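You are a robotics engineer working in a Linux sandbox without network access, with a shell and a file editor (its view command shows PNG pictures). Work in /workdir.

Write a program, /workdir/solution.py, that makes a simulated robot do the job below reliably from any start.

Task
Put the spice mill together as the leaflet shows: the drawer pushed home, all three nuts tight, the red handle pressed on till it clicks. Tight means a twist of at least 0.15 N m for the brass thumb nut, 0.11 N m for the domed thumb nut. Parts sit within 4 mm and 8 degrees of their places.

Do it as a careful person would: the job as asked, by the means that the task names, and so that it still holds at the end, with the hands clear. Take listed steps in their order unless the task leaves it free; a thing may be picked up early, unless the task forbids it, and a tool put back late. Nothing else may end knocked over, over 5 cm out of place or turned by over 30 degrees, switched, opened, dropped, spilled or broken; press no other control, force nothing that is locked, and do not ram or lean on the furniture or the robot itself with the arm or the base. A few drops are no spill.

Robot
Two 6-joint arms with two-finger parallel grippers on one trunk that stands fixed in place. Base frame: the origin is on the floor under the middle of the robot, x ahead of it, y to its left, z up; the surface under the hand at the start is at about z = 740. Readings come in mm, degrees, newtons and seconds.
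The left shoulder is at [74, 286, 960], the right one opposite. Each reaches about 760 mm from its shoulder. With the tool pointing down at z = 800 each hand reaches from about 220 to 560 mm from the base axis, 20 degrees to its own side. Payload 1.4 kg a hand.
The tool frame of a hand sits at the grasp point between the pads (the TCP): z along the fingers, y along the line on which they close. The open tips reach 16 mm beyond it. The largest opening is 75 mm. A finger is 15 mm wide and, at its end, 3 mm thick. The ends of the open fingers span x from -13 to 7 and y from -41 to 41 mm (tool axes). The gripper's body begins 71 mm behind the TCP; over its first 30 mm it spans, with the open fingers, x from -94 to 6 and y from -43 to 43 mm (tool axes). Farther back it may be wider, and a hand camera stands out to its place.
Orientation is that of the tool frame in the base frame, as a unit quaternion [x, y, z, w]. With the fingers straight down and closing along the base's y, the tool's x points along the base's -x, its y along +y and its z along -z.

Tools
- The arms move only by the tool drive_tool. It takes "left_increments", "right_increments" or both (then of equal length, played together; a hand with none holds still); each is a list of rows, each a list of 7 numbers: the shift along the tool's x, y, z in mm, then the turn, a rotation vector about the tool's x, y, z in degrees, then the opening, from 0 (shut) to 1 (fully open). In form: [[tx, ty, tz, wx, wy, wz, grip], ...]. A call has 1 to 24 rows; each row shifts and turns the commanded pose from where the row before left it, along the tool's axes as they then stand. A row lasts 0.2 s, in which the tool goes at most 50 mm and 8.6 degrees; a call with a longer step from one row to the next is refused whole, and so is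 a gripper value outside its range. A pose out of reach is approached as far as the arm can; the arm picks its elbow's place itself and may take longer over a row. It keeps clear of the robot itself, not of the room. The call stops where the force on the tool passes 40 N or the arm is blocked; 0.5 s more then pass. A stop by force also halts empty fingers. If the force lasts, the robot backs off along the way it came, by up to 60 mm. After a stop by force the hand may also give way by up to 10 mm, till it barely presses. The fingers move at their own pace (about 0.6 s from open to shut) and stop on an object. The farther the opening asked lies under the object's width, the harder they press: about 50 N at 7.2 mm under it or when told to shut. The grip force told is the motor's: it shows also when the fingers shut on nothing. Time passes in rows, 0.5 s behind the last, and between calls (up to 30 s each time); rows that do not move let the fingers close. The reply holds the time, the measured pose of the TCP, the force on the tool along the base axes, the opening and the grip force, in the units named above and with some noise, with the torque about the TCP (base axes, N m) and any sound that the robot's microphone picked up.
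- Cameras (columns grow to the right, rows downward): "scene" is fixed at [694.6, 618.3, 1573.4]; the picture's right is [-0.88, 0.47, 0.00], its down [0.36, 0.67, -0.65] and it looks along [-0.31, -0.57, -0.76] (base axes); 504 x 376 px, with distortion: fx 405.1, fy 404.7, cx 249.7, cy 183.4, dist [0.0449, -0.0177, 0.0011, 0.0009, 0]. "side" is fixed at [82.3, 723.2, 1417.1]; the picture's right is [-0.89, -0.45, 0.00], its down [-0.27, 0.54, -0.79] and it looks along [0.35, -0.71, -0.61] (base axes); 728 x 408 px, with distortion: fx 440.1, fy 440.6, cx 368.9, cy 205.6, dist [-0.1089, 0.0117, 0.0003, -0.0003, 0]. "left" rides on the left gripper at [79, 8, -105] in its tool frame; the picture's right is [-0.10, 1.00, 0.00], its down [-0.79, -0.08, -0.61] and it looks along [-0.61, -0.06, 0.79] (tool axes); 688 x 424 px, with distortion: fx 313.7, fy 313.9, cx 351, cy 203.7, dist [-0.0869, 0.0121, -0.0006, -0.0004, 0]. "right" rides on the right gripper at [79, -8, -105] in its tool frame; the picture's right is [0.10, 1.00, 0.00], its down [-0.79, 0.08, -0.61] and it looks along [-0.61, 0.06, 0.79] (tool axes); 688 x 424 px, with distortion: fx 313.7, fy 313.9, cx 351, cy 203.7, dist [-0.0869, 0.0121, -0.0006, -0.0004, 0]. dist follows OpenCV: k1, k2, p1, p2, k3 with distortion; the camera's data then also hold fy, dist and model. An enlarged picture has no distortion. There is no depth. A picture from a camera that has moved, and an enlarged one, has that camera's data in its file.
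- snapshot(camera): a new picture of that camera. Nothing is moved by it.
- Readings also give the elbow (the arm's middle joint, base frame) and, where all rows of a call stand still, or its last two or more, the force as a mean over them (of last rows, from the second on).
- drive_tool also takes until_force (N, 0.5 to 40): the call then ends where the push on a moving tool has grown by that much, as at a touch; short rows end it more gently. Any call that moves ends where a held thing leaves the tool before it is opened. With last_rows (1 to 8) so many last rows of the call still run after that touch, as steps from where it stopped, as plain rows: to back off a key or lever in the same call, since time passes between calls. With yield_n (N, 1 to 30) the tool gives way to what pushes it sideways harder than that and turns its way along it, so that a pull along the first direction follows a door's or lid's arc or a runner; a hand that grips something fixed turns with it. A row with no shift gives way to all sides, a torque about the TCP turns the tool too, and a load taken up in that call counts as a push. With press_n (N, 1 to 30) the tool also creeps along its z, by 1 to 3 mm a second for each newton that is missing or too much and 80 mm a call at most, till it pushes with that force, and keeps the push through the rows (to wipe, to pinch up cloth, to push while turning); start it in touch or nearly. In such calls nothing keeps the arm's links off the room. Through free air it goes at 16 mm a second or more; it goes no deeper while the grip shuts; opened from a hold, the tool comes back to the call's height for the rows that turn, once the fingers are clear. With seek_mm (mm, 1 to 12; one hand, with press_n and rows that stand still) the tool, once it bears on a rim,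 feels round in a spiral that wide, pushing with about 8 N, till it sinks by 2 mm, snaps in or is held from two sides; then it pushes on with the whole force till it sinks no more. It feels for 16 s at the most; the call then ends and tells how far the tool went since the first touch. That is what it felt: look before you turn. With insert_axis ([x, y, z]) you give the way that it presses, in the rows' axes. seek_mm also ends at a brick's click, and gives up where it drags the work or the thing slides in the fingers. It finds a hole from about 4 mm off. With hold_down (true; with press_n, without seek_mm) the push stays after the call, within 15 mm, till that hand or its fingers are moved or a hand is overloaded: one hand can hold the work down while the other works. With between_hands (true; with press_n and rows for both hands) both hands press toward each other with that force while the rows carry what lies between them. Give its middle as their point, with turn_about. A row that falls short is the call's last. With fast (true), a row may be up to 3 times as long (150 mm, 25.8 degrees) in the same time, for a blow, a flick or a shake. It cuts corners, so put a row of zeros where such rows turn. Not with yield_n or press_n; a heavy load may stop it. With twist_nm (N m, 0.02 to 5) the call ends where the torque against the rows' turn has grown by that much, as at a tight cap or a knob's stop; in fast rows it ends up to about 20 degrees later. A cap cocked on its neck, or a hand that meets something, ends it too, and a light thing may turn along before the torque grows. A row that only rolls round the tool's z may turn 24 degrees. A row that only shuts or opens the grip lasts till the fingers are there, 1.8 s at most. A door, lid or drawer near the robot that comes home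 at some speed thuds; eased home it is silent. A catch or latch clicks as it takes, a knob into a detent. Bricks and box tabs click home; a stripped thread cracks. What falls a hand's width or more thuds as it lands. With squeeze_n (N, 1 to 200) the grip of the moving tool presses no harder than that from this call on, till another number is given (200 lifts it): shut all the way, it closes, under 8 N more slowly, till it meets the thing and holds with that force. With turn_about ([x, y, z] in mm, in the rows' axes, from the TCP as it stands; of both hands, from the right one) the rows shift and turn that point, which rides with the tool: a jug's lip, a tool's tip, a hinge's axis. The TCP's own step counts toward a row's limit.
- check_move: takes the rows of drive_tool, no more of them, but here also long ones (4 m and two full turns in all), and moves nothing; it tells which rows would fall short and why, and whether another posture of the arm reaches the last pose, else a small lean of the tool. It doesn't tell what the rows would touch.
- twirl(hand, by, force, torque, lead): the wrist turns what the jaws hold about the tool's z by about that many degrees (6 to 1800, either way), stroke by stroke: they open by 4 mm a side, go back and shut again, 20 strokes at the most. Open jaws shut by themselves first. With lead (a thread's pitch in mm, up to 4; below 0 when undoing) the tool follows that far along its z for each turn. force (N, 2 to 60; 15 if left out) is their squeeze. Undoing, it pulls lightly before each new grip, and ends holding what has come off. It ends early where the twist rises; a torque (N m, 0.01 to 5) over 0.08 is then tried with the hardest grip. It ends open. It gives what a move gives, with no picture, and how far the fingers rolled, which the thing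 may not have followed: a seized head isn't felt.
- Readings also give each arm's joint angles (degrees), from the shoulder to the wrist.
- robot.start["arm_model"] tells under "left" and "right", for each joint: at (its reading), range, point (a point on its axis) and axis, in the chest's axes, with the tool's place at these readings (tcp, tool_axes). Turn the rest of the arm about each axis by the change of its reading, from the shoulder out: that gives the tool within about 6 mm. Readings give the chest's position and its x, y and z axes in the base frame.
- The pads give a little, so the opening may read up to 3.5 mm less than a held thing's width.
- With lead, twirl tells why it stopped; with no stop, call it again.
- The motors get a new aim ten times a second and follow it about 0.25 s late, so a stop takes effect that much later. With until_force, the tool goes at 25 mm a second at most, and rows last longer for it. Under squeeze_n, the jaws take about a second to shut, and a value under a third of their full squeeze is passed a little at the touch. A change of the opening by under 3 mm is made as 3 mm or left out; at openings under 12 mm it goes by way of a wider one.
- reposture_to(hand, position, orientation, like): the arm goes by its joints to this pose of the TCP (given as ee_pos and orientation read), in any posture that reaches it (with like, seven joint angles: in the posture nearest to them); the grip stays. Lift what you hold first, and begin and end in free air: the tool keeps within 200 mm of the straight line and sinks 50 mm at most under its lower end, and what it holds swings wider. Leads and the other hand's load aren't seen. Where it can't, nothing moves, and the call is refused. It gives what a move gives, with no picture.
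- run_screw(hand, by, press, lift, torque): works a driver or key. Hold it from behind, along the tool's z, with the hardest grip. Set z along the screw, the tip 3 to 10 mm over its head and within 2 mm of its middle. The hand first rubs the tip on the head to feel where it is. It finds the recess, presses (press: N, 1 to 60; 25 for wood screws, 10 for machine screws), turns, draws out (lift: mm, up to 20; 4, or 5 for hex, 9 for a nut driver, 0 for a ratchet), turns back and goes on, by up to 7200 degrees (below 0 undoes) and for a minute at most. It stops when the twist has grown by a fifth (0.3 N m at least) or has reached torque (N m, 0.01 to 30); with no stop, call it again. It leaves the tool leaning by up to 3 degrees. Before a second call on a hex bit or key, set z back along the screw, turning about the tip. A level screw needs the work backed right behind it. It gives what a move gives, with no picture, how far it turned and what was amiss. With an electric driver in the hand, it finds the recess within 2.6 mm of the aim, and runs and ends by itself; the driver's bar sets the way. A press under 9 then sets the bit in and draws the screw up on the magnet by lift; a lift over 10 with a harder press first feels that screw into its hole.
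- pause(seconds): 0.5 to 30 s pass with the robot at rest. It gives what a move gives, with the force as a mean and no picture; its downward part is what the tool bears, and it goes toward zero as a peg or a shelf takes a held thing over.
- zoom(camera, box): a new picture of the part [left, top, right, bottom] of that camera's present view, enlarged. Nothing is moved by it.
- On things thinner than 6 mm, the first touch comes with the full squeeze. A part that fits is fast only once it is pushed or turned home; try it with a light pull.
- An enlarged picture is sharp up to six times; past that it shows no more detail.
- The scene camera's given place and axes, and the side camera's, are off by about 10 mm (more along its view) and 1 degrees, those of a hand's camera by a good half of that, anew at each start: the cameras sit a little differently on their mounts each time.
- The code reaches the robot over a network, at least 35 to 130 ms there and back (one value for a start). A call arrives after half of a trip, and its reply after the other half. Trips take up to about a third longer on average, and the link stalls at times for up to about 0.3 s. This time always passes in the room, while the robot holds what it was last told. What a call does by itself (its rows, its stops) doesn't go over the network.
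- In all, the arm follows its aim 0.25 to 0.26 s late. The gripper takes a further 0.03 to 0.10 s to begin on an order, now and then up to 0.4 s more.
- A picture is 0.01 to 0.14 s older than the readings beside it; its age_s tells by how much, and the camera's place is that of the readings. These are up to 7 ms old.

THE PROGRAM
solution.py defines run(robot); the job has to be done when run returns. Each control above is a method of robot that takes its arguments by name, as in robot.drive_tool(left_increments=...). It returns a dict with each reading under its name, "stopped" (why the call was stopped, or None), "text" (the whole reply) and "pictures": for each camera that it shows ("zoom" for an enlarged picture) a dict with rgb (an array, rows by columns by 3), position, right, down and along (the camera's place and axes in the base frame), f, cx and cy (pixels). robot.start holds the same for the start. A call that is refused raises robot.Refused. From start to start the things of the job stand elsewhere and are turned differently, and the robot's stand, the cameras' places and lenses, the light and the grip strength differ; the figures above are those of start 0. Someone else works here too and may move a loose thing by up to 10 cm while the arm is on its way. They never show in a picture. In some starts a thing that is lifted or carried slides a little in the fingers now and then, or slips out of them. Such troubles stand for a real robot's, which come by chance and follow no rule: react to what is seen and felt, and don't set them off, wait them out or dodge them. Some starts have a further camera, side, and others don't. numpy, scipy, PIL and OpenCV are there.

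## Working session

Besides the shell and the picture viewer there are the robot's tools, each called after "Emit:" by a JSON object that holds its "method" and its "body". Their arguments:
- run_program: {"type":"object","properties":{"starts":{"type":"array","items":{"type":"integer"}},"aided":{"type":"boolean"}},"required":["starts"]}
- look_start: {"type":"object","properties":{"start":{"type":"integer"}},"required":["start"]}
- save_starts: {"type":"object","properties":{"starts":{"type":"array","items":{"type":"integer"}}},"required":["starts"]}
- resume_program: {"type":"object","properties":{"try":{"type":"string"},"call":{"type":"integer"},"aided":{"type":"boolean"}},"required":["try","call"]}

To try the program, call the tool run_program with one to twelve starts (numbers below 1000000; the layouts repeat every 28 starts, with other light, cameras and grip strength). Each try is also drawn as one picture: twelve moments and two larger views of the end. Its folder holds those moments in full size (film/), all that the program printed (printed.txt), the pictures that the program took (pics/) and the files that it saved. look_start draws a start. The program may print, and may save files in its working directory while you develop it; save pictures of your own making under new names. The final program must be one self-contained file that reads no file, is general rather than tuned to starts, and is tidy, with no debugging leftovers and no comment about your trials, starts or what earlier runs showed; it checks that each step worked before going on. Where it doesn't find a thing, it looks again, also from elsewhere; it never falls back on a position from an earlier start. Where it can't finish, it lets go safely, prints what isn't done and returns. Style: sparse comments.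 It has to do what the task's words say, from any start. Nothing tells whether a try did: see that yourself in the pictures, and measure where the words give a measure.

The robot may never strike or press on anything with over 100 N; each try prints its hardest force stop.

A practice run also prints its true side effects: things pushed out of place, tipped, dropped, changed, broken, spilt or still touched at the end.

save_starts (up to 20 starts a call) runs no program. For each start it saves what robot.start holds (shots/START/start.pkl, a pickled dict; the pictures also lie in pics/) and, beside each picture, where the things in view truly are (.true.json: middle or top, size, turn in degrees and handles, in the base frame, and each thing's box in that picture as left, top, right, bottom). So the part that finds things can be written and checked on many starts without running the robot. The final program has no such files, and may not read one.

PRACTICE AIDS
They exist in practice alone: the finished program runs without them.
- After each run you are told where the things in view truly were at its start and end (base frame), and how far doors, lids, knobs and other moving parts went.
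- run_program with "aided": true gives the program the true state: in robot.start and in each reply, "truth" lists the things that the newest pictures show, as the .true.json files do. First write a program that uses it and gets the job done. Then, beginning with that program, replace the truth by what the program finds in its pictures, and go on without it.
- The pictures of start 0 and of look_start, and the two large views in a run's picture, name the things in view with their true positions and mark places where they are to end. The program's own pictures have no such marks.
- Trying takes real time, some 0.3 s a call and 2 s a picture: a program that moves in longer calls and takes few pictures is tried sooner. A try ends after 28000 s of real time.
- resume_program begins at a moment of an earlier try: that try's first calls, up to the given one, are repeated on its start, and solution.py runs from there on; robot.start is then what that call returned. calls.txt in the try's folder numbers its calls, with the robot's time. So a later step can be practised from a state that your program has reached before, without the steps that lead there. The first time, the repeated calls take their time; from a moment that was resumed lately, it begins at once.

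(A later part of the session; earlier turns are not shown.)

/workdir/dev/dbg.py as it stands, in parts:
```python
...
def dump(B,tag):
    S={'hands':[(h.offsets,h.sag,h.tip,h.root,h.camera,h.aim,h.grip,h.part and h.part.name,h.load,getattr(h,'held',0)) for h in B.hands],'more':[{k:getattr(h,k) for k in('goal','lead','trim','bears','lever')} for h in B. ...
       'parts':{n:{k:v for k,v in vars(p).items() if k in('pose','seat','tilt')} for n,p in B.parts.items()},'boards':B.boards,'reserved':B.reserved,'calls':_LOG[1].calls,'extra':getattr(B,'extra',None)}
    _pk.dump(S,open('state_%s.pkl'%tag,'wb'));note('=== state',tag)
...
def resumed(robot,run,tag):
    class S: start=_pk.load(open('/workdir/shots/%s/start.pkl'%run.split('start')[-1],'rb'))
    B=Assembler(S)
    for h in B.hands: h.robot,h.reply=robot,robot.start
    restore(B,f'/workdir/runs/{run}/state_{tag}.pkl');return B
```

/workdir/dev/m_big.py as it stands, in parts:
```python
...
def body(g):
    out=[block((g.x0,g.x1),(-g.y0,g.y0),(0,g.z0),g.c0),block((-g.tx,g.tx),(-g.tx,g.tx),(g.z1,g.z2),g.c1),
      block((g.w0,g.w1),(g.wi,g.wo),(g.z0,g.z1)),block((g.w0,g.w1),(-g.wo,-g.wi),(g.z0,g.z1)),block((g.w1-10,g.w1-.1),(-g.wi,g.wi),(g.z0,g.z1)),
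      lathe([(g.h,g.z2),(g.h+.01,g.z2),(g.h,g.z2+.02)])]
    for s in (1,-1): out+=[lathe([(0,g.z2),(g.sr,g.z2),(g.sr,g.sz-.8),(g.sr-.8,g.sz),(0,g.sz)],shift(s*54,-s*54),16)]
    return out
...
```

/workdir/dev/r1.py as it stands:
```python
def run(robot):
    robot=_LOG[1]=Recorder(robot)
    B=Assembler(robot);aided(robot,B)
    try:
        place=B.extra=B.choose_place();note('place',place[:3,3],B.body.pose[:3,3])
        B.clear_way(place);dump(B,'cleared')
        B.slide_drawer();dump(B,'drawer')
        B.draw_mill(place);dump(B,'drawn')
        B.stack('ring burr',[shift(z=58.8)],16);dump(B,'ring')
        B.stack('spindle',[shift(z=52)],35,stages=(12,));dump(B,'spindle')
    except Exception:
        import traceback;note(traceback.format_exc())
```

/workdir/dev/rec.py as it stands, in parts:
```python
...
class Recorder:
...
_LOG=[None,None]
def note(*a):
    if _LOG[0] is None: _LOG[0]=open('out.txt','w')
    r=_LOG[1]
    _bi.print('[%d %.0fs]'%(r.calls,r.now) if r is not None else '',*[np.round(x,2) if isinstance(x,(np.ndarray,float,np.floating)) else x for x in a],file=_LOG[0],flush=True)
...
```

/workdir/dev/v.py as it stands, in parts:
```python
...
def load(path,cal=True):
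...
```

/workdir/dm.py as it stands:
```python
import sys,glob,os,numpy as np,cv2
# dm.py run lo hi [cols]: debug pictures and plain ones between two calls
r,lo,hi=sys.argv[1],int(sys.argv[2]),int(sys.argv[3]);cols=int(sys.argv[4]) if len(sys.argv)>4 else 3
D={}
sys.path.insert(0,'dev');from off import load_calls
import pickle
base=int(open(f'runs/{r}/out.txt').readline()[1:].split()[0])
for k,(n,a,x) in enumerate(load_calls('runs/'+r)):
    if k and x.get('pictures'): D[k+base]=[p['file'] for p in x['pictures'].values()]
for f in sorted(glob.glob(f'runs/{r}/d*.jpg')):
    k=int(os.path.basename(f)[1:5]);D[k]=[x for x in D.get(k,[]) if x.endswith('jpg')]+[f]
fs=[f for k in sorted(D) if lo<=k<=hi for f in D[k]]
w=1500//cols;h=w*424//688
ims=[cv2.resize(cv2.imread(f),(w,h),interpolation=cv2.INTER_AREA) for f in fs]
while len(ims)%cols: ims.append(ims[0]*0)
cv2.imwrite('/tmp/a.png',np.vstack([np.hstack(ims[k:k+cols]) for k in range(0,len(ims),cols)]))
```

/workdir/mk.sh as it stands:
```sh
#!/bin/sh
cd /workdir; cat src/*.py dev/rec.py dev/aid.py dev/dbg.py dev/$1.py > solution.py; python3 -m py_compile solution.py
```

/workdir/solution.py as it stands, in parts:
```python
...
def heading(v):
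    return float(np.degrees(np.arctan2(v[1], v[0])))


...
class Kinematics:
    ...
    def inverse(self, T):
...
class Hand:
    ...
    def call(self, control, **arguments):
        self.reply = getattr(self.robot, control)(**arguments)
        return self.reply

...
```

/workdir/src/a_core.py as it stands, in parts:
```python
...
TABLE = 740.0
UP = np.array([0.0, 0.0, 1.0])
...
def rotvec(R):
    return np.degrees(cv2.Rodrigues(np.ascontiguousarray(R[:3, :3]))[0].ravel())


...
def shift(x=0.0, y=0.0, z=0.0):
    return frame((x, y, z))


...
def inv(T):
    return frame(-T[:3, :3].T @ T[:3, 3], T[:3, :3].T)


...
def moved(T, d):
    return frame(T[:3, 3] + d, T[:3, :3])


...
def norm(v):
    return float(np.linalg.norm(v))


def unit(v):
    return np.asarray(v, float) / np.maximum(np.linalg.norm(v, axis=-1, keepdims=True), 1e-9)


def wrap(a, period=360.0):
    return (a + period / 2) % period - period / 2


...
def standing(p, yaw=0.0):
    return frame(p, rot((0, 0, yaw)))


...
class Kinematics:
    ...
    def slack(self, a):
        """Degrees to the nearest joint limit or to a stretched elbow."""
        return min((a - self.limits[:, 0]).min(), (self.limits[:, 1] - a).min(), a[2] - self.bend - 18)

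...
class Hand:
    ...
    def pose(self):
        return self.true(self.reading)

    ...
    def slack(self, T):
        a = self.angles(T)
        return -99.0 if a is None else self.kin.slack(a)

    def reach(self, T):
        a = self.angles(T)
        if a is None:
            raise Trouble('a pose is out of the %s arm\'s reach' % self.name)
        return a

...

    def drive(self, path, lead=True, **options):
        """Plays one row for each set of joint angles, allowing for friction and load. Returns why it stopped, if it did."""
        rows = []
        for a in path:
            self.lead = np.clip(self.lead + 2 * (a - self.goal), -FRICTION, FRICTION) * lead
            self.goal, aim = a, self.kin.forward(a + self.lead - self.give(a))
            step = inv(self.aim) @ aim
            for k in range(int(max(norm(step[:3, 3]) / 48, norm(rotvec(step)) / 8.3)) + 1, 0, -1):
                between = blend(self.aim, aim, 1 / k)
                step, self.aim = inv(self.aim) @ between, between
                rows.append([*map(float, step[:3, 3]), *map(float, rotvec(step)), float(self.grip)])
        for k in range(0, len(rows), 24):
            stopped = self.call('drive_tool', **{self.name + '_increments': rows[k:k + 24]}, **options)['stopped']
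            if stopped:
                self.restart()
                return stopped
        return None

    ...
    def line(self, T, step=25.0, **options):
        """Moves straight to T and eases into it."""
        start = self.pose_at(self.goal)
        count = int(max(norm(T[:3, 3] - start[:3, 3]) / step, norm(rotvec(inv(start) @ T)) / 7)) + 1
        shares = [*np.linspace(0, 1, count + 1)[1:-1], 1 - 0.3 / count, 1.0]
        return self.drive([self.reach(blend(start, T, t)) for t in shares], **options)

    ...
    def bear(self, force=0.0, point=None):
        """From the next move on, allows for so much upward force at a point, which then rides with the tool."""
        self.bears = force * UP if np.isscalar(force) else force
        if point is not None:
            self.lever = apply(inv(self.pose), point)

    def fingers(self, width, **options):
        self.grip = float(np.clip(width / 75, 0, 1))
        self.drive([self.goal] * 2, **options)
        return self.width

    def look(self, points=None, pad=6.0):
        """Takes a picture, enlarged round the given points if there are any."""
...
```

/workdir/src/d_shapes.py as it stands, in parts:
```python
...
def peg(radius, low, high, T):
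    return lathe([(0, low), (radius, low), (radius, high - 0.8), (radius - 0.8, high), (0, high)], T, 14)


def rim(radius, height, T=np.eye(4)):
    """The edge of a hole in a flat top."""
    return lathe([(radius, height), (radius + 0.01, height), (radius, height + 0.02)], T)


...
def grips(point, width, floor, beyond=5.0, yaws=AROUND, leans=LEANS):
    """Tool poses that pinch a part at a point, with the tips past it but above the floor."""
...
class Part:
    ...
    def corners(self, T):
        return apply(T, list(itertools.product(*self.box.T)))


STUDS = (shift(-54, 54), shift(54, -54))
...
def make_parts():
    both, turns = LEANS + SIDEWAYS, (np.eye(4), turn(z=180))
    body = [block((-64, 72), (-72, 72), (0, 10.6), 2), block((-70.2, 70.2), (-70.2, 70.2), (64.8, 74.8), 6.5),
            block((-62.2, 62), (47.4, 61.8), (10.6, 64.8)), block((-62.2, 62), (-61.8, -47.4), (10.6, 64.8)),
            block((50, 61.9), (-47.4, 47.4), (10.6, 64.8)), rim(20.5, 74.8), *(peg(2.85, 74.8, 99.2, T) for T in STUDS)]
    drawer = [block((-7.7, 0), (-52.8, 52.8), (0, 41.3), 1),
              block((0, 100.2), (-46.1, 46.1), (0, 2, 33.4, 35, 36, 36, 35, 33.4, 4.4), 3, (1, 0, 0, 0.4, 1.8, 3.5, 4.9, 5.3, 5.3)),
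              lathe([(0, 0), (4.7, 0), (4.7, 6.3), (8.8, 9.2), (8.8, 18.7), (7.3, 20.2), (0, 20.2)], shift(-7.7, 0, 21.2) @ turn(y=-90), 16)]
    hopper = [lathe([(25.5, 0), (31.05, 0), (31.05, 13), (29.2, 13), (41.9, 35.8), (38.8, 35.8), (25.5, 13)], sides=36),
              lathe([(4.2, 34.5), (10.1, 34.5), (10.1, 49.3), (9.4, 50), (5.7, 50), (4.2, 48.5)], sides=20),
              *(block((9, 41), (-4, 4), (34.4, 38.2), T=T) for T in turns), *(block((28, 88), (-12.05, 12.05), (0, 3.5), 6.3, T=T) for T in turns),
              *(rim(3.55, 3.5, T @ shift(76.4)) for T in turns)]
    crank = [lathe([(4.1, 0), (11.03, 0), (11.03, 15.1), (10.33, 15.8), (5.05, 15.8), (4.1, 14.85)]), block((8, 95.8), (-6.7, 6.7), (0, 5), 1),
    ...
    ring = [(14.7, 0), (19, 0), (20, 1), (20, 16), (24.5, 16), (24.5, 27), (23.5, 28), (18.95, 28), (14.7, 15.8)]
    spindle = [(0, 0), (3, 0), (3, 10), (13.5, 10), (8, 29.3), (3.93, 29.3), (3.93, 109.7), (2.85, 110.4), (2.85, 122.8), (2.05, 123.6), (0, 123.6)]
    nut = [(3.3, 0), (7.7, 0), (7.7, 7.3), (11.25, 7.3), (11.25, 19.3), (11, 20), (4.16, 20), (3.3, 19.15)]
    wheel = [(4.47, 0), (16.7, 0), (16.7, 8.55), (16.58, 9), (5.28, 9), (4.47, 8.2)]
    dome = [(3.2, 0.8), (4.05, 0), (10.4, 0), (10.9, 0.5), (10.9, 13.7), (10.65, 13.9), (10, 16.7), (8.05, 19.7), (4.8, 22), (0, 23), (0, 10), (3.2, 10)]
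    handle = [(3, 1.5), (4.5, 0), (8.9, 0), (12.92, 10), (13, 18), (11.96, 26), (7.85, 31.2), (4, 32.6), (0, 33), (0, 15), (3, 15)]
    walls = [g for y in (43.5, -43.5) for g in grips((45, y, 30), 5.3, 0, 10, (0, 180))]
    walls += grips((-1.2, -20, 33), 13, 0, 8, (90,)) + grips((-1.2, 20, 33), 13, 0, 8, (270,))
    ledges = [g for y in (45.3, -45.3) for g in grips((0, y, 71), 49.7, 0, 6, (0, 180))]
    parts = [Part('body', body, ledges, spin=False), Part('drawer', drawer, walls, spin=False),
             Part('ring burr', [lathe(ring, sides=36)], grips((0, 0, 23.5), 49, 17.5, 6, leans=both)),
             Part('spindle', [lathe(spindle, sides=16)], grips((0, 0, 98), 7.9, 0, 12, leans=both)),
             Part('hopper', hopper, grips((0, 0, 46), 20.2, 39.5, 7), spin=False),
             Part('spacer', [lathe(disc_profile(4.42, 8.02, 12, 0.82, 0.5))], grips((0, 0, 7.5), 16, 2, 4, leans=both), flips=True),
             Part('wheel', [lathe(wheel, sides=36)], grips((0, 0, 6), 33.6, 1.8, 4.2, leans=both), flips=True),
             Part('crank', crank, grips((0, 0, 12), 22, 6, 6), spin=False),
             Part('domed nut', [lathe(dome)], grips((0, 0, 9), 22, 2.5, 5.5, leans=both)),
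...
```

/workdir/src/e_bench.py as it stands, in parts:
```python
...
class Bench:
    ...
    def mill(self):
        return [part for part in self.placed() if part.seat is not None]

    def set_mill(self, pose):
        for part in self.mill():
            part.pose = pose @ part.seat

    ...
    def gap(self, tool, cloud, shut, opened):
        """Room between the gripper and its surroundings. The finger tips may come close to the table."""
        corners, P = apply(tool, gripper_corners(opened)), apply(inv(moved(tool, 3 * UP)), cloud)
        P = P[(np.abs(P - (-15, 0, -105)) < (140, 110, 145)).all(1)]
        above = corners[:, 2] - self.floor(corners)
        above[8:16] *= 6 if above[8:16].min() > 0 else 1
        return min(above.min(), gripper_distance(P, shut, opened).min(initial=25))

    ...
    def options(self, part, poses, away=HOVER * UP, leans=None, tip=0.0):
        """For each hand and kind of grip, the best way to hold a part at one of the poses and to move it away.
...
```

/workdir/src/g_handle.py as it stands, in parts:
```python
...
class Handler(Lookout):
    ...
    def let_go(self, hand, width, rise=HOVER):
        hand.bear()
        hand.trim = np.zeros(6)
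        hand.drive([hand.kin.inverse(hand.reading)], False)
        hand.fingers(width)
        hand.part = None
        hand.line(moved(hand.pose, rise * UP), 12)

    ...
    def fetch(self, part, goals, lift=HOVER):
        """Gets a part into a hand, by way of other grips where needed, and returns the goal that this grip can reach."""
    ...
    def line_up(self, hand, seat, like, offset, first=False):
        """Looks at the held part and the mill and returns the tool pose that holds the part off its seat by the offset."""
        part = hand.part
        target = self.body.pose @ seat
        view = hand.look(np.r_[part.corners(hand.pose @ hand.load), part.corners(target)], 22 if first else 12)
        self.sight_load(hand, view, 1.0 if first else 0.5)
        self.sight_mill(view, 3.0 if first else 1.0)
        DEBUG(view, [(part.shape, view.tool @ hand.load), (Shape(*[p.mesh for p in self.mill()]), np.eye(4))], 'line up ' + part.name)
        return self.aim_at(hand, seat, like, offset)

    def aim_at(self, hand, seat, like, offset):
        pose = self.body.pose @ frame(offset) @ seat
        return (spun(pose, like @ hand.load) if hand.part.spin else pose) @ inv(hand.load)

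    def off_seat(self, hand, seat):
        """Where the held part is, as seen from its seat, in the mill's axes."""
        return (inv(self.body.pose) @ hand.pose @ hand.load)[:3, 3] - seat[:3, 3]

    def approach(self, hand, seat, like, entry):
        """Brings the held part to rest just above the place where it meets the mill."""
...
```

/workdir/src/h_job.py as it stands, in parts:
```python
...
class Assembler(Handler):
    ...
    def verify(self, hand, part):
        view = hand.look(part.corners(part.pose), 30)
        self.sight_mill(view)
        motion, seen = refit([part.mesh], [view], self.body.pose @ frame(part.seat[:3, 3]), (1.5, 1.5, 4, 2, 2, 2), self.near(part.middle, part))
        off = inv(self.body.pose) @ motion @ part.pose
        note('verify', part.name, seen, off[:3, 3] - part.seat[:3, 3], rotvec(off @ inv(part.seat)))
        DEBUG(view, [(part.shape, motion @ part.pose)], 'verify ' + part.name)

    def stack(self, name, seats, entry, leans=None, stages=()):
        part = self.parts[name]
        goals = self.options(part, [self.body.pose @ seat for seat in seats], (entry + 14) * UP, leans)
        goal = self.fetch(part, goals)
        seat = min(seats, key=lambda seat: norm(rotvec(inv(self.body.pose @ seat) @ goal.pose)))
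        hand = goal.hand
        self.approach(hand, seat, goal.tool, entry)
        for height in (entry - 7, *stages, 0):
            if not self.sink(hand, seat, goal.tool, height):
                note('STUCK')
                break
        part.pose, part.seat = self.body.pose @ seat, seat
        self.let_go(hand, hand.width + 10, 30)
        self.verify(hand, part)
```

```bash
cd /workdir; cut -c1-190 runs/012_start1/out.txt | grep -v '^    '; python3 dm.py 012_start1 145 400 3
```

```text
[142 0s] route hopper left 42 1.61 1.89 True [ 419.4  -165.69  815.48] 1.0
[144 294s] inspect hopper 0.76 [-1.08  1.8   0.42] [ 0.23  0.13 -0.39]
[149 303s] pick hopper left 42 off [1.75 0.68 0.62] [1.56 0.28 0.78] width 19.2 [-0.3  0.   1.6]
[153 312s] load hopper 0.73 [-0.3   0.   -0.82] [ 0.26  0.09 -0.06]
[153 312s] mill 0.77 [ 0.04 -1.23  0.69] [-0.11  0.05 -0.03]
[158 322s] load hopper 0.72 [-0.    0.01 -0.03] [-0.01 -0.    0.02]
[158 322s] mill 0.85 [-0.26  0.13 -0.06] [-0.04  0.04 -0.02]
[158 322s] above [-0.06  0.48 68.02] trim [ 0.02  0.06 -0.1  -0.35  0.16  0.12] give [ 0.    1.23  0.83  2.18 -0.38  0.04]
[159 324s] sink 59.3 [-0.54  0.93 55.78] [-3.3  2.7 -4. ]
[160 327s] sink 30 [-0.67  0.17 27.19] [ 0.7 -1.2 -2.9]
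[161 329s] sink 17 [-0.36 -0.68 15.6 ] [-0.2  0.4 -2.3]
[162 331s] sink 0 [-0.59 -1.08  0.64] [-0.2  0.6 -2.1]
[166 334s] mill 0.65 [0.43 1.1  0.43] [ 0.18  0.08 -0.11]
[166 334s] verify hopper 0.7 [0.36 0.05 0.11] [-0.07 -0.29  0.44]
[166 334s] === state hopper
[166 334s] Traceback (most recent call last):
  File "solution.py", line 1457, in run
  File "solution.py", line 1350, in stack
  File "solution.py", line 1171, in fetch
  File "solution.py", line 1018, in route
<run_path>.Trouble: no grip can move the first washer
```

View /tmp/a.png

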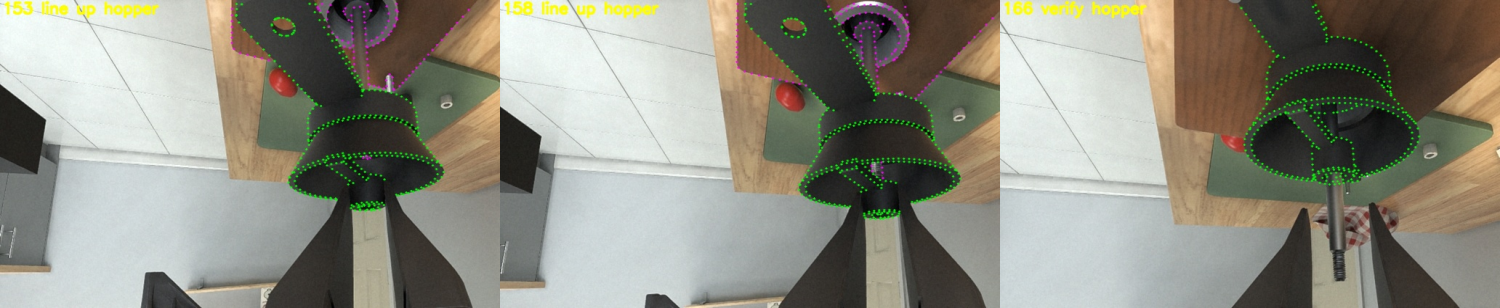

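```bash
cd /workdir; python3 - <<'E'
s=open('src/h_job.py').read()
s=s.replace("def stack(self, name, seats, entry, leans=None, stages=()):","def stack(self, name, seats, entry, leans=None, stages=(0,)):")
s=s.replace("[self.body.pose @ seat for seat in seats], (entry + 14) * UP, leans)","[self.body.pose @ shift(z=stages[-1]) @ seat for seat in seats], (entry + 14 - stages[-1]) * UP, leans)")
s=s.replace("(entry - 7, *stages, 0)","(entry - 7, *stages)")
open('src/h_job.py','w').write(s)
s=open('src/g_handle.py').read()
s=s.replace('''        target = self.body.pose @ seat
        view = hand.look(np.r_[part.corners(hand.pose @ hand.load), part.corners(target)], 22 if first else 12)''','''        held = part.corners(hand.pose @ hand.load)
        view = hand.look(np.r_[held, held - unit(self.body.pose[:3, :3] @ offset) * (35 if first else 20)], 22 if first else 10)''')
open('src/g_handle.py','w').write(s)
E
sed -i 's/stages=(12,)/stages=(12,0)/' dev/r1.py
cat > dev/r2.py <<'E'
def run(robot):
    robot=_LOG[1]=Recorder(robot)
    B=resumed(robot,'012_start1','hopper')
    try:
        for n,T in zip(('first','second'),STUDS):
            B.stack(n+' washer',[T@shift(z=78.3)],20.9,stages=(5,))
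        dump(B,'washers')
        part=B.parts['first brass nut'];seat=STUDS[0]@shift(z=81.3)
        goals=B.options(part,[B.body.pose@seat],32*UP,(0,))
        goal=B.fetch(part,goals);hand=goal.hand
        B.approach(hand,seat,goal.tool,17.9);B.extra=goal.tool;dump(B,'nutabove')
        hand.line(B.aim_at(hand,seat,goal.tool,10*UP),3);note('on',B.off_seat(hand,seat),hand.force)
        hand.line(B.aim_at(hand,seat,goal.tool,3*UP),3);note('on',B.off_seat(hand,seat),hand.force)
        hand.look(part.corners(hand.pose@hand.load),15);dump(B,'nuton')
    except Exception:
        import traceback;note(traceback.format_exc())
E
./mk.sh r2
```

```text
(no output)
```

Emit:
{"method": "resume_program", "body": {"try": "012_start1", "call": 166, "aided": true}}

```text
start 1: the program ran to its end; ended at 526 s after 96 calls; force stops 0; side effects: mill nut1 is still touched; picture: runs/013_start1/film.png
truly, at the start (base frame, mm): wooden mill body middle [573.0, -106.0, 790.0], turned -94.0 degrees; mill drawer middle [420.0, -442.0, 771.0], turned -24.0 degrees; ring burr middle [512.0, 47.0, 764.0], turned -117.0 degrees; burr spindle middle [642.0, 88.0, 814.0], turned -89.0 degrees; iron hopper middle [554.0, 312.0, 775.0], turned 74.0 degrees; washer middle [431.0, 170.0, 759.0], turned -89.0 degrees; washer middle [430.0, 230.0, 759.0], turned -89.0 degrees; white spacer middle [629.0, -307.0, 756.0], turned -85.0 degrees; brass setting wheel middle [440.0, -185.0, 744.0], turned -118.0 degrees; iron crank middle [564.0, -357.0, 771.0], turned -90.0 degrees; brass thumb nut middle [596.0, 108.0, 760.0], turned -84.0 degrees; brass thumb nut middle [473.0, 128.0, 760.0], turned 96.0 degrees; domed thumb nut middle [376.0, -210.0, 751.0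], turned 1.0 degrees; red crank handle middle [408.0, -327.0, 763.0], turned 44.0 degrees; green parts board middle [539.0, -405.0, 749.0], turned -90.0 degrees; cream parts board middle [541.0, 191.0, 760.0], turned -89.0 degrees
truly, at the end (base frame, mm): wooden mill body middle [431.0, -159.0, 790.0], turned -92.0 degrees; mill drawer middle [404.0, -159.0, 773.0], turned -91.0 degrees; ring burr middle [430.0, -159.0, 814.0], turned -136.0 degrees; burr spindle middle [431.0, -159.0, 854.0], turned -122.0 degrees; iron hopper middle [431.0, -159.0, 841.0], turned -47.0 degrees; washer middle [377.0, -103.0, 821.0], turned -92.0 degrees; washer middle [483.0, -214.0, 821.0], turned -92.0 degrees; white spacer middle [629.0, -307.0, 756.0], turned -85.0 degrees; brass setting wheel middle [375.0, 22.0, 744.0], turned -88.0 degrees; iron crank middle [564.0, -357.0, 771.0], turned -90.0 degrees; brass thumb nut middle [378.0, -103.0, 839.0], turned -16.0 degrees; brass thumb nut middle [473.0, 128.0, 760.0], turned 96.0 degrees; domed thumb nut middle [479.0, -332.0, 761.0], turned -28.0 degrees; red crank handle middle [408.0, -327.0, 763.0], turned 45.0 degrees; cream parts board middle [540.0, 191.0, 760.0], turned -89.0 degrees; green parts board middle [539.0, -405.0, 749.0], turned -90.0 degrees
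```

```bash
cd /workdir; cut -c1-150 runs/013_start1/out.txt | grep -v '^    ' | grep -v ' load \| mill '; python3 dm.py 013_start1 0 400 4
```

```text
[166 0s] route first washer left 18 1.54 1.53 True [ 369.59 -108.31  825.56] 1.0
[168 340s] inspect first washer 0.66 [-0.5   0.23  0.24] [ 0.16 -0.04  0.  ]
[171 345s] pick first washer left 18 off [0.48 0.22 0.28] [1.41 0.34 1.17] width 19.7 [-0.1  0.6  0.3]
[179 359s] above [ 1.12 -1.39 24.4 ] trim [ 0.03  0.65 -0.74  0.29 -0.18  0.18] give [ 0.    0.02  0.01  0.01 -0.    0.  ]
[183 367s] above [ 0.92  0.02 23.5 ] trim [ 0.05  0.6  -0.77  0.23 -0.1   0.05] give [ 0.    0.02  0.01  0.01 -0.    0.  ]
[185 370s] above [-0.37 -0.54 24.18] trim [ 0.06  0.57 -0.65  0.13 -0.08  0.12] give [ 0.    0.02  0.01  0.01 -0.    0.  ]
[186 372s] sink 13.9 [ 0.47  0.12 12.54] [ 0.2 -0.3  0.5]
[187 374s] sink 5 [ 0.28 -0.05  4.64] [ 0.9 -0.6  2.4]
[191 377s] verify first washer 0.88 [-0.28  0.19 -0.77] [-0.01 -0.34  0.02]
[191 377s] route second washer right 42 3.24 2.78 True [ 470.16 -222.02  825.44] 1.0
[195 391s] inspect second washer 0.74 [-1.24 -0.81 -0.79] [-0.27  0.17 -0.  ]
[200 401s] pick second washer right 42 off [-0.31 -0.25 -0.64] [-0.22 -0.25 -0.53] width 19.7 [ 0.5 -0.6  0.9]
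[208 417s] above [-0.57  0.64 23.33] trim [ 0.06  0.09 -0.03  0.09  0.23  0.1 ] give [0.   0.02 0.02 0.04 0.02 0.  ]
[212 426s] above [ 0.16 -0.13 24.96] trim [ 0.08 -0.16  0.24 -0.11  0.34  0.05] give [0.   0.02 0.02 0.04 0.02 0.  ]
[213 428s] sink 13.9 [ 0.1   0.49 18.52] [-1.7 -2.1  6.3]
[214 433s] wiggle 2.5 [-1.47 -2.23 14.17] [-0.8  0.2  0.4]
[215 435s] sink 5 [ 0.19 -0.5   4.19] [-0.7  0.1  2.9]
[219 438s] verify second washer 0.86 [-0.28  0.22  0.74] [ 0.08 -0.38  0.08]
[219 438s] === state washers
[219 438s] route first brass nut left 26 1.05 0.89 False [460.03 -13.75 740.  ] 1.0
[222 451s] inspect first brass nut 0.72 [-0.61 -0.48 -0.18] [ 0.13 -0.02  0.  ]
[227 461s] pick first brass nut left 26 off [-1.76 -0.57 -1.03] [-1.44  0.02 -0.72] width 21.9 [ 0.7 -0.2 -0.2]
[232 468s] put down first brass nut left 26 [-0.01 -1.3  -0.19] [-1.5  1.3  2.4]
[235 472s] route first brass nut right 0 0.93 0.7 True [ 367.19 -110.69  823.48] 1.0
[238 481s] inspect first brass nut 0.86 [1.76 1.31 0.06] [-0.05 -0.03  0.  ]
[243 491s] pick first brass nut right 0 off [0.14 0.91 0.05] [ 0.04 -0.21 -0.01] width 21.9 [-0.1  1.   0.5]
[251 506s] above [-0.4   2.12 20.04] trim [ 0.06 -0.03  0.19  0.01 -0.04 -0.05] give [ 0.    0.13  0.08 -0.08 -0.02 -0.  ]
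[255 514s] above [ 0.68 -0.24 21.  ] trim [-0.11 -0.16  0.47 -0.31 -0.   -0.24] give [ 0.    0.13  0.08 -0.08 -0.01 -0.  ]
[259 522s] above [ 0.77 -0.27 21.63] trim [ 0.01 -0.02  0.3  -0.29  0.24 -0.07] give [ 0.    0.13  0.08 -0.08 -0.01 -0.  ]
[259 522s] === state nutabove
[260 524s] on [-0.16  0.43 10.87] [ 0.3 -0.1  0.3]
[261 526s] on [-0.39  0.41  3.86] [-0.8  0.5  3.1]
[262 526s] === state nuton
```

View /tmp/a.png

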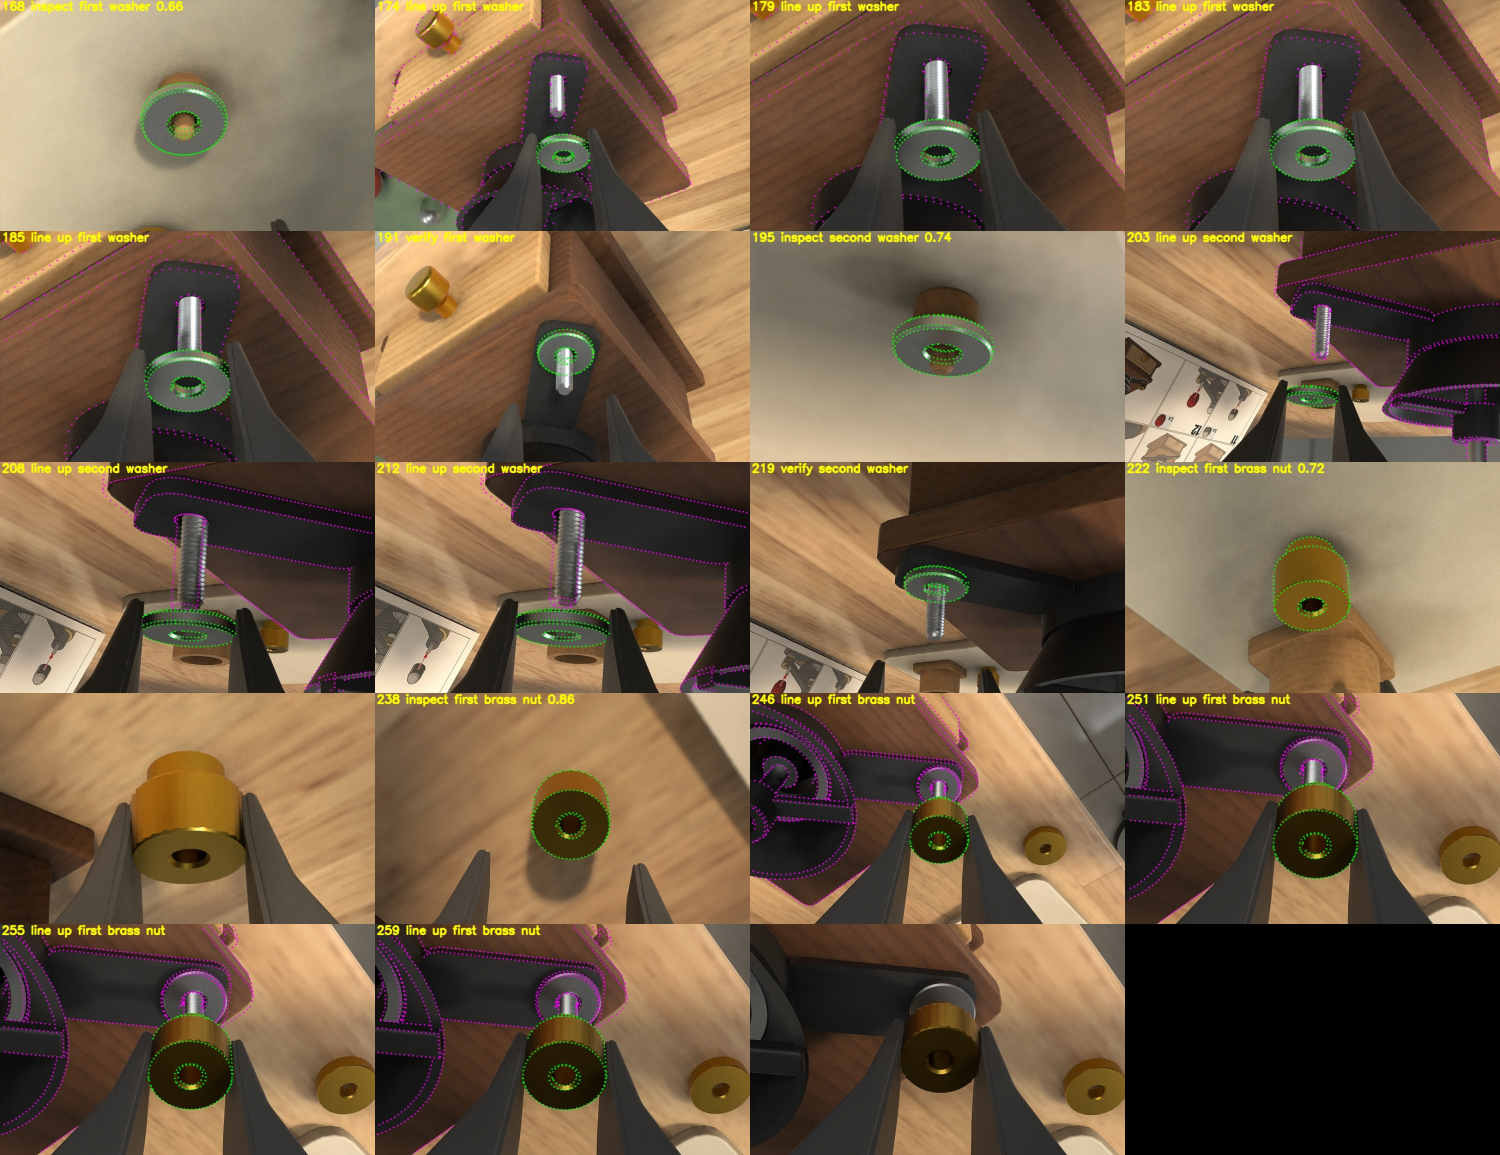

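```bash
cd /workdir
python3 - <<'E'
s=open('src/d_shapes.py').read()
s=s.replace("(0, 10.6), 2)","(0, 12), 2)").replace("(64.8, 74.8), 6.5)","(66, 76), 6.5)").replace("(10.6, 64.8)","(12, 66)").replace("rim(20.5, 74.8)","rim(20.5, 76)").replace("peg(2.85, 74.8, 99.2, T)","peg(2.85, 76, 100.2, T)").replace("grips((0, y, 71), 49.7","grips((0, y, 72), 49.7")
open('src/d_shapes.py','w').write(s)
E
cat > dev/r2.py <<'E'
def run(robot):
    robot=_LOG[1]=Recorder(robot)
    B=resumed(robot,'013_start1','nuton');hand=B.hands[1];part=hand.part;seat=STUDS[0]@shift(z=81.3)
    def tell():
        t=[t for t in robot.truth if t['name']=='brass thumb nut' and t['centre'][2]>800]+[t for t in robot.truth if 'body' in t['name']]
        note([(x['centre'],x['yaw']) for x in t],'off',B.off_seat(hand,seat),'yaw',heading(-hand.pose[:3,0]),hand.kin.inverse(hand.reading)[5],hand.width,hand.force,hand.reply['right_ft_torque'])
    tell()
    for by in (60,180,360,720,1800):
        hand.call('twirl',hand='right',by=by,lead=1.0,torque=0.2);hand.look(part.corners(B.body.pose@seat),60);tell()
E
./mk.sh r2
```

```text
(no output)
```

Emit:
{"method": "resume_program", "body": {"try": "013_start1", "call": 262, "aided": true}}

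```text
start 1: the program ran to its end; ended at 582 s after 10 calls; force stops 0; side effects: mill spindle is still touched; picture: runs/014_start1/film.png
truly, at the start (base frame, mm): wooden mill body middle [573.0, -106.0, 790.0], turned -94.0 degrees; mill drawer middle [420.0, -442.0, 771.0], turned -24.0 degrees; ring burr middle [512.0, 47.0, 764.0], turned -117.0 degrees; burr spindle middle [642.0, 88.0, 814.0], turned -89.0 degrees; iron hopper middle [554.0, 312.0, 775.0], turned 74.0 degrees; washer middle [431.0, 170.0, 759.0], turned -89.0 degrees; washer middle [430.0, 230.0, 759.0], turned -89.0 degrees; white spacer middle [629.0, -307.0, 756.0], turned -85.0 degrees; brass setting wheel middle [440.0, -185.0, 744.0], turned -118.0 degrees; iron crank middle [564.0, -357.0, 771.0], turned -90.0 degrees; brass thumb nut middle [596.0, 108.0, 760.0], turned -84.0 degrees; brass thumb nut middle [473.0, 128.0, 760.0], turned 96.0 degrees; domed thumb nut middle [376.0, -210.0, 751.0], turned 1.0 degrees; red crank handle middle [408.0, -327.0, 763.0], turned 44.0 degrees; green parts board middle [539.0, -405.0, 749.0], turned -90.0 degrees; cream parts board middle [541.0, 191.0, 760.0], turned -89.0 degrees
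truly, at the end (base frame, mm): wooden mill body middle [425.0, -168.0, 790.0], turned -102.0 degrees; mill drawer middle [399.0, -163.0, 773.0], turned -102.0 degrees; ring burr middle [424.0, -168.0, 814.0], turned -146.0 degrees; burr spindle middle [421.0, -171.0, 855.0], turned -147.0 degrees; iron hopper middle [422.0, -170.0, 843.0], turned -57.0 degrees; washer middle [383.0, -104.0, 825.0], turned -102.0 degrees; white spacer middle [629.0, -307.0, 756.0], turned -85.0 degrees; brass setting wheel middle [375.0, 22.0, 744.0], turned -88.0 degrees; iron crank middle [564.0, -357.0, 771.0], turned -90.0 degrees; brass thumb nut middle [383.0, -104.0, 839.0], turned -96.0 degrees; brass thumb nut middle [473.0, 128.0, 760.0], turned 96.0 degrees; domed thumb nut middle [479.0, -332.0, 761.0], turned -28.0 degrees; red crank handle middle [408.0, -327.0, 763.0], turned 45.0 degrees; cream parts board middle [540.0, 191.0, 760.0], turned -89.0 degrees; green parts board middle [539.0, -405.0, 749.0], turned -90.0 degrees; leaflet middle [839.0, -93.0, 873.0], turned -93.0 degrees
```

```bash
cd /workdir; cut -c1-450 runs/014_start1/out.txt; python3 dm.py 014_start1 0 400 3
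```

```text
[262 0s] [([378.0, -103.0, 839.0], -16.0), ([431.0, -159.0, 790.0], -92.0)] off [0.1  0.35 3.77] yaw 42.01 -12.77 21.9 [0.3 0.4 2.7] [-0.12, -0.11, -0.05]
[263 532s] >> twirl fingers rolled: 60.0 | strokes: 1
[264 532s] [([378.0, -103.0, 839.0], -75.0), ([431.0, -159.0, 790.0], -92.0)] off [2.11 4.2  4.02] yaw -17.83 41.04 35.1 [0.4 1.1 0. ] [-0.12, -0.01, 0.08]
[265 545s] >> twirl fingers rolled: 1.0 | strokes: 2 | stopped: the twist at the wrist rose to the torque asked for
[266 545s] [([378.0, -103.0, 839.0], -82.0), ([431.0, -159.0, 790.0], -92.0)] off [1.79 4.56 3.82] yaw -23.62 46.47 35.1 [ 0.3  1.4 -0.1] [-0.1, 0.04, 0.14]
[267 557s] >> twirl fingers rolled: 1.0 | strokes: 2 | stopped: the twist at the wrist rose to the torque asked for
[268 557s] [([379.0, -103.0, 839.0], -88.0), ([429.0, -161.0, 790.0], -95.0)] off [3.83 4.41 5.08] yaw -26.99 49.96 35.1 [0.9 1.3 0.7] [-0.13, 0.01, 0.08]
[269 570s] >> twirl fingers rolled: 1.0 | strokes: 2 | stopped: the twist at the wrist rose to the torque asked for
[270 570s] [([380.0, -103.0, 839.0], -92.0), ([426.0, -164.0, 790.0], -98.0)] off [5.19 4.12 6.63] yaw -29.79 52.9 35.1 [-0.4  0.9 -0.2] [-0.1, 0.04, 0.09]
[271 582s] >> twirl fingers rolled: 0.0 | strokes: 2 | stopped: the twist at the wrist rose to the torque asked for
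[272 582s] [([383.0, -104.0, 839.0], -96.0), ([425.0, -168.0, 790.0], -102.0)] off [7.27 3.05 6.88] yaw -31.71 54.89 35.1 [-1.1  0.9 -1.8] [-0.03, 0.02, 0.08]
```

View /tmp/a.png

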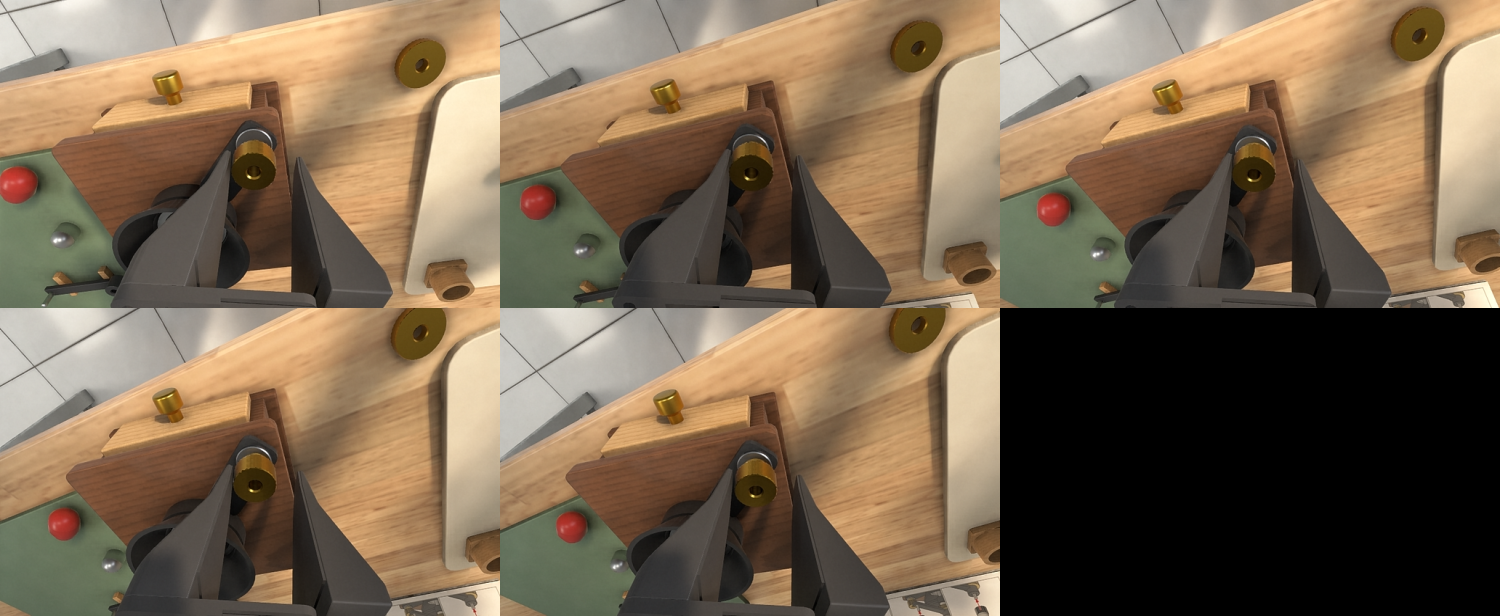

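```bash
cd /workdir; python3 - <<'E'
s=open('src/a_core.py').read()
s=s.replace('''    def drive(self, path, lead=True, **options):
        """Plays one row for each set of joint angles, allowing for friction and load. Returns why it stopped, if it did."""
        rows = []
        for a in path:
''','''    def drive(self, path, lead=True, grips=None, **options):
        """Plays one row for each set of joint angles, allowing for friction and load. Returns why it stopped, if it did."""
        rows, most = [], 20 if options.get('fast') else 8.4
        for a, self.grip in zip(path, grips or [self.grip] * len(path)):
''').replace("norm(rotvec(step)) / 8.3)) + 1, 0, -1)","norm(rotvec(step)) / most)) + 1, 0, -1)")
open('src/a_core.py','w').write(s)
s=open('src/h_job.py').read()
s+='''
    def free_yaws(self, hand, part, grip, yaw):
        """The range of yaw round the given one in which the hand can turn a nut."""
        cloud, ends = self.cloud(part), []
        for step in (4, -4):
            end = yaw
            while abs(end - yaw) < 240:
                tool = standing(part.pose[:3, 3], end + step) @ grip
                if min(hand.slack(tool), hand.slack(moved(tool, 8 * UP))) < 2.5 or self.gap(tool, cloud, 20, 34) < 8:
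                    break
                end += step
            ends.append(end)
        return ends

    def screw(self, hand, part, torque):
        """Turns a nut down its thread, stroke by stroke, until it is tight."""
        grip = next(grip for grip in part.grips if grip.lean == 0)
        yaw = heading(-hand.pose[:3, 0])
        high, low = self.free_yaws(hand, part, grip.pose, yaw)
        note('yaws', high, low)
        at = lambda yaw: hand.reach(standing(part.pose[:3, 3], yaw) @ grip.pose)
        between = lambda a, b, step: [at(yaw) for yaw in np.linspace(a, b, int(abs(a - b) / step) + 2)[1:]]
        opened, turned = (grip.width + 11) / 75, 0
        for stroke in range(40):
            hand.bear(0)
            back = between(yaw, high, 16)
            hand.drive([hand.kin.inverse(hand.reading)] * 3 + back + back[-1:] * 2, grips=[opened] * (len(back) + 5), fast=True)
            if stroke % 3 == 0:
                self.verify(hand, part)
                note([(t['centre'], t['yaw']) for t in self.hands[0].robot.truth if 'nut' in t['name'] and t['centre'][2] > 800 or 'body' in t['name'] or t['name'] == 'iron crank'])
            hand.fingers(0)
            hand.bear(1.5, part.middle)
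            stopped = hand.drive(between(high, low, 8), twist_nm=0.15)
            yaw = high + wrap(heading(-hand.pose[:3, 0]) - high + 120) - 120
            turned += high - yaw
            note('stroke', stroke, turned, stopped, (inv(self.body.pose) @ hand.pose)[:3, 3] - part.seat[:3, 3], hand.reply[hand.name + '_ft_torque'], hand.force, hand.width)
            if stopped:
                break
        return yaw, at
'''
open('src/h_job.py','w').write(s)
E
cat > dev/r2.py <<'E'
def run(robot):
    robot=_LOG[1]=Recorder(robot)
    B=resumed(robot,'013_start1','nuton');hand=B.hands[1];part=hand.part
    for p in B.mill():
        if p.name not in('body','spindle'): p.seat=shift(z=1.2)@p.seat
    part.seat=STUDS[0]@shift(z=82.5);hand.part=None;B.set_mill(standing((*B.body.pose[:2,3],TABLE),heading(B.body.pose[:3,0])))
    try:
        yaw,at=B.screw(hand,part,.15);dump(B,'stopped')
        for k in range(1,7):
            hand.drive([at(yaw-k)]*4);note('more',k,heading(-hand.pose[:3,0])-yaw,hand.reply['right_ft_torque'],hand.force)
        B.let_go(hand,34,20);B.verify(hand,part);dump(B,'tight')
    except Exception:
        import traceback;note(traceback.format_exc())
E
./mk.sh r2
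```

```text
(no output)
```

Emit:
{"method": "resume_program", "body": {"try": "013_start1", "call": 262, "aided": true}}

```text
start 1: the program ran to its end; ended at 564 s after 30 calls; force stops 0; side effects: none; picture: runs/015_start1/film.png
truly, at the start (base frame, mm): wooden mill body middle [573.0, -106.0, 790.0], turned -94.0 degrees; mill drawer middle [420.0, -442.0, 771.0], turned -24.0 degrees; ring burr middle [512.0, 47.0, 764.0], turned -117.0 degrees; burr spindle middle [642.0, 88.0, 814.0], turned -89.0 degrees; iron hopper middle [554.0, 312.0, 775.0], turned 74.0 degrees; washer middle [431.0, 170.0, 759.0], turned -89.0 degrees; washer middle [430.0, 230.0, 759.0], turned -89.0 degrees; white spacer middle [629.0, -307.0, 756.0], turned -85.0 degrees; brass setting wheel middle [440.0, -185.0, 744.0], turned -118.0 degrees; iron crank middle [564.0, -357.0, 771.0], turned -90.0 degrees; brass thumb nut middle [596.0, 108.0, 760.0], turned -84.0 degrees; brass thumb nut middle [473.0, 128.0, 760.0], turned 96.0 degrees; domed thumb nut middle [376.0, -210.0, 751.0], turned 1.0 degrees; red crank handle middle [408.0, -327.0, 763.0], turned 44.0 degrees; green parts board middle [539.0, -405.0, 749.0], turned -90.0 degrees; cream parts board middle [541.0, 191.0, 760.0], turned -89.0 degrees
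truly, at the end (base frame, mm): wooden mill body middle [431.0, -158.0, 790.0], turned -92.0 degrees; mill drawer middle [404.0, -158.0, 773.0], turned -91.0 degrees; ring burr middle [430.0, -158.0, 814.0], turned -136.0 degrees; burr spindle middle [430.0, -159.0, 854.0], turned -122.0 degrees; iron hopper middle [431.0, -159.0, 841.0], turned -47.0 degrees; washer middle [377.0, -102.0, 821.0], turned -92.0 degrees; washer middle [483.0, -213.0, 821.0], turned -92.0 degrees; white spacer middle [629.0, -307.0, 756.0], turned -85.0 degrees; brass setting wheel middle [375.0, 22.0, 744.0], turned -88.0 degrees; iron crank middle [564.0, -357.0, 771.0], turned -90.0 degrees; brass thumb nut middle [377.0, -103.0, 839.0], turned -21.0 degrees; brass thumb nut middle [473.0, 128.0, 760.0], turned 96.0 degrees; domed thumb nut middle [479.0, -332.0, 761.0], turned -28.0 degrees; red crank handle middle [408.0, -327.0, 763.0], turned 45.0 degrees; cream parts board middle [540.0, 191.0, 760.0], turned -89.0 degrees; green parts board middle [539.0, -405.0, 749.0], turned -90.0 degrees
```

```bash
cd /workdir; cut -c1-200 runs/015_start1/out.txt
```

```text
[262 0s] yaws 42.01 42.01
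[264 528s] mill 0.52 [ 2.51 -0.23  0.68] [0.04 0.06 0.45]
[264 528s] verify first brass nut 0.83 [-0.98  0.04  6.38] [-0.06 -0.83  0.06]
[264 528s] [([431.0, -159.0, 790.0], -92.0), ([564.0, -357.0, 771.0], -90.0), ([378.0, -103.0, 839.0], -16.0)]
[266 531s] stroke 0 0.02 None [-0.92 -1.66 22.33] [0.03, -0.2, -0.01] [-2.1 -1.1  0. ] 21.9
[269 535s] stroke 1 0.05 None [-0.23  0.26 24.22] [-0.01, 0.04, -0.01] [0.1 0.3 2.5] 21.9
[272 539s] stroke 2 -0.07 None [-1.21 -0.4  21.57] [-0.05, -0.06, 0.0] [0.8 0.6 2.2] 21.9
[274 541s] mill 0.54 [-0.81 -0.61  0.35] [ 0.11  0.11 -0.13]
[274 541s] verify first brass nut 0.81 [-0.69  0.18  5.98] [ 0.32 -0.71  0.41]
[274 541s] [([431.0, -158.0, 790.0], -91.0), ([564.0, -357.0, 771.0], -90.0), ([377.0, -103.0, 839.0], -16.0)]
[276 543s] stroke 3 0.06 None [ 0.05 -0.2  23.09] [-0.08, 0.07, -0.01] [2.4 1.  1.8] 21.9
[279 547s] stroke 4 0.04 None [-0.48  1.73 25.31] [-0.02, 0.1, -0.08] [-0.6  0.7  1.7] 21.9
[282 552s] >> drive_tool stopped in row 1 (right hand): the torque grew by the amount asked; the commanded pose is now the measured one
[282 552s] stroke 5 0.03 stopped in row 1 (right hand): the torque grew by the amount asked; the commanded pose is now the measured one [-0.42  0.22 25.06] [-0.03, -0.1, 0.02] [-1.   0.3  0.7] 21.9
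[282 552s] === state stopped
[283 553s] more 1 -1.02 [0.04, -0.07, 0.0] [-0.4  0.8  2.5]
[284 554s] more 2 -2.0 [-0.04, -0.09, 0.01] [-0.6  0.4  2.2]
[285 556s] more 3 -2.87 [-0.05, -0.09, 0.02] [-0.8 -0.6  2.7]
[286 557s] more 4 -4.11 [-0.08, -0.08, 0.02] [-0.1  1.   3.6]
[287 559s] more 5 -5.2 [-0.09, 0.0, 0.02] [0.  1.  2.3]
[288 560s] more 6 -5.95 [-0.07, 0.07, 0.04] [0.3 1.4 2.4]
[292 564s] mill 0.56 [ 0.04 -0.4   0.17] [-0.06  0.05 -0.09]
[292 564s] verify first brass nut 0.84 [-0.35  0.24  5.37] [-0.27 -0.8   0.1 ]
[292 564s] === state tight
```

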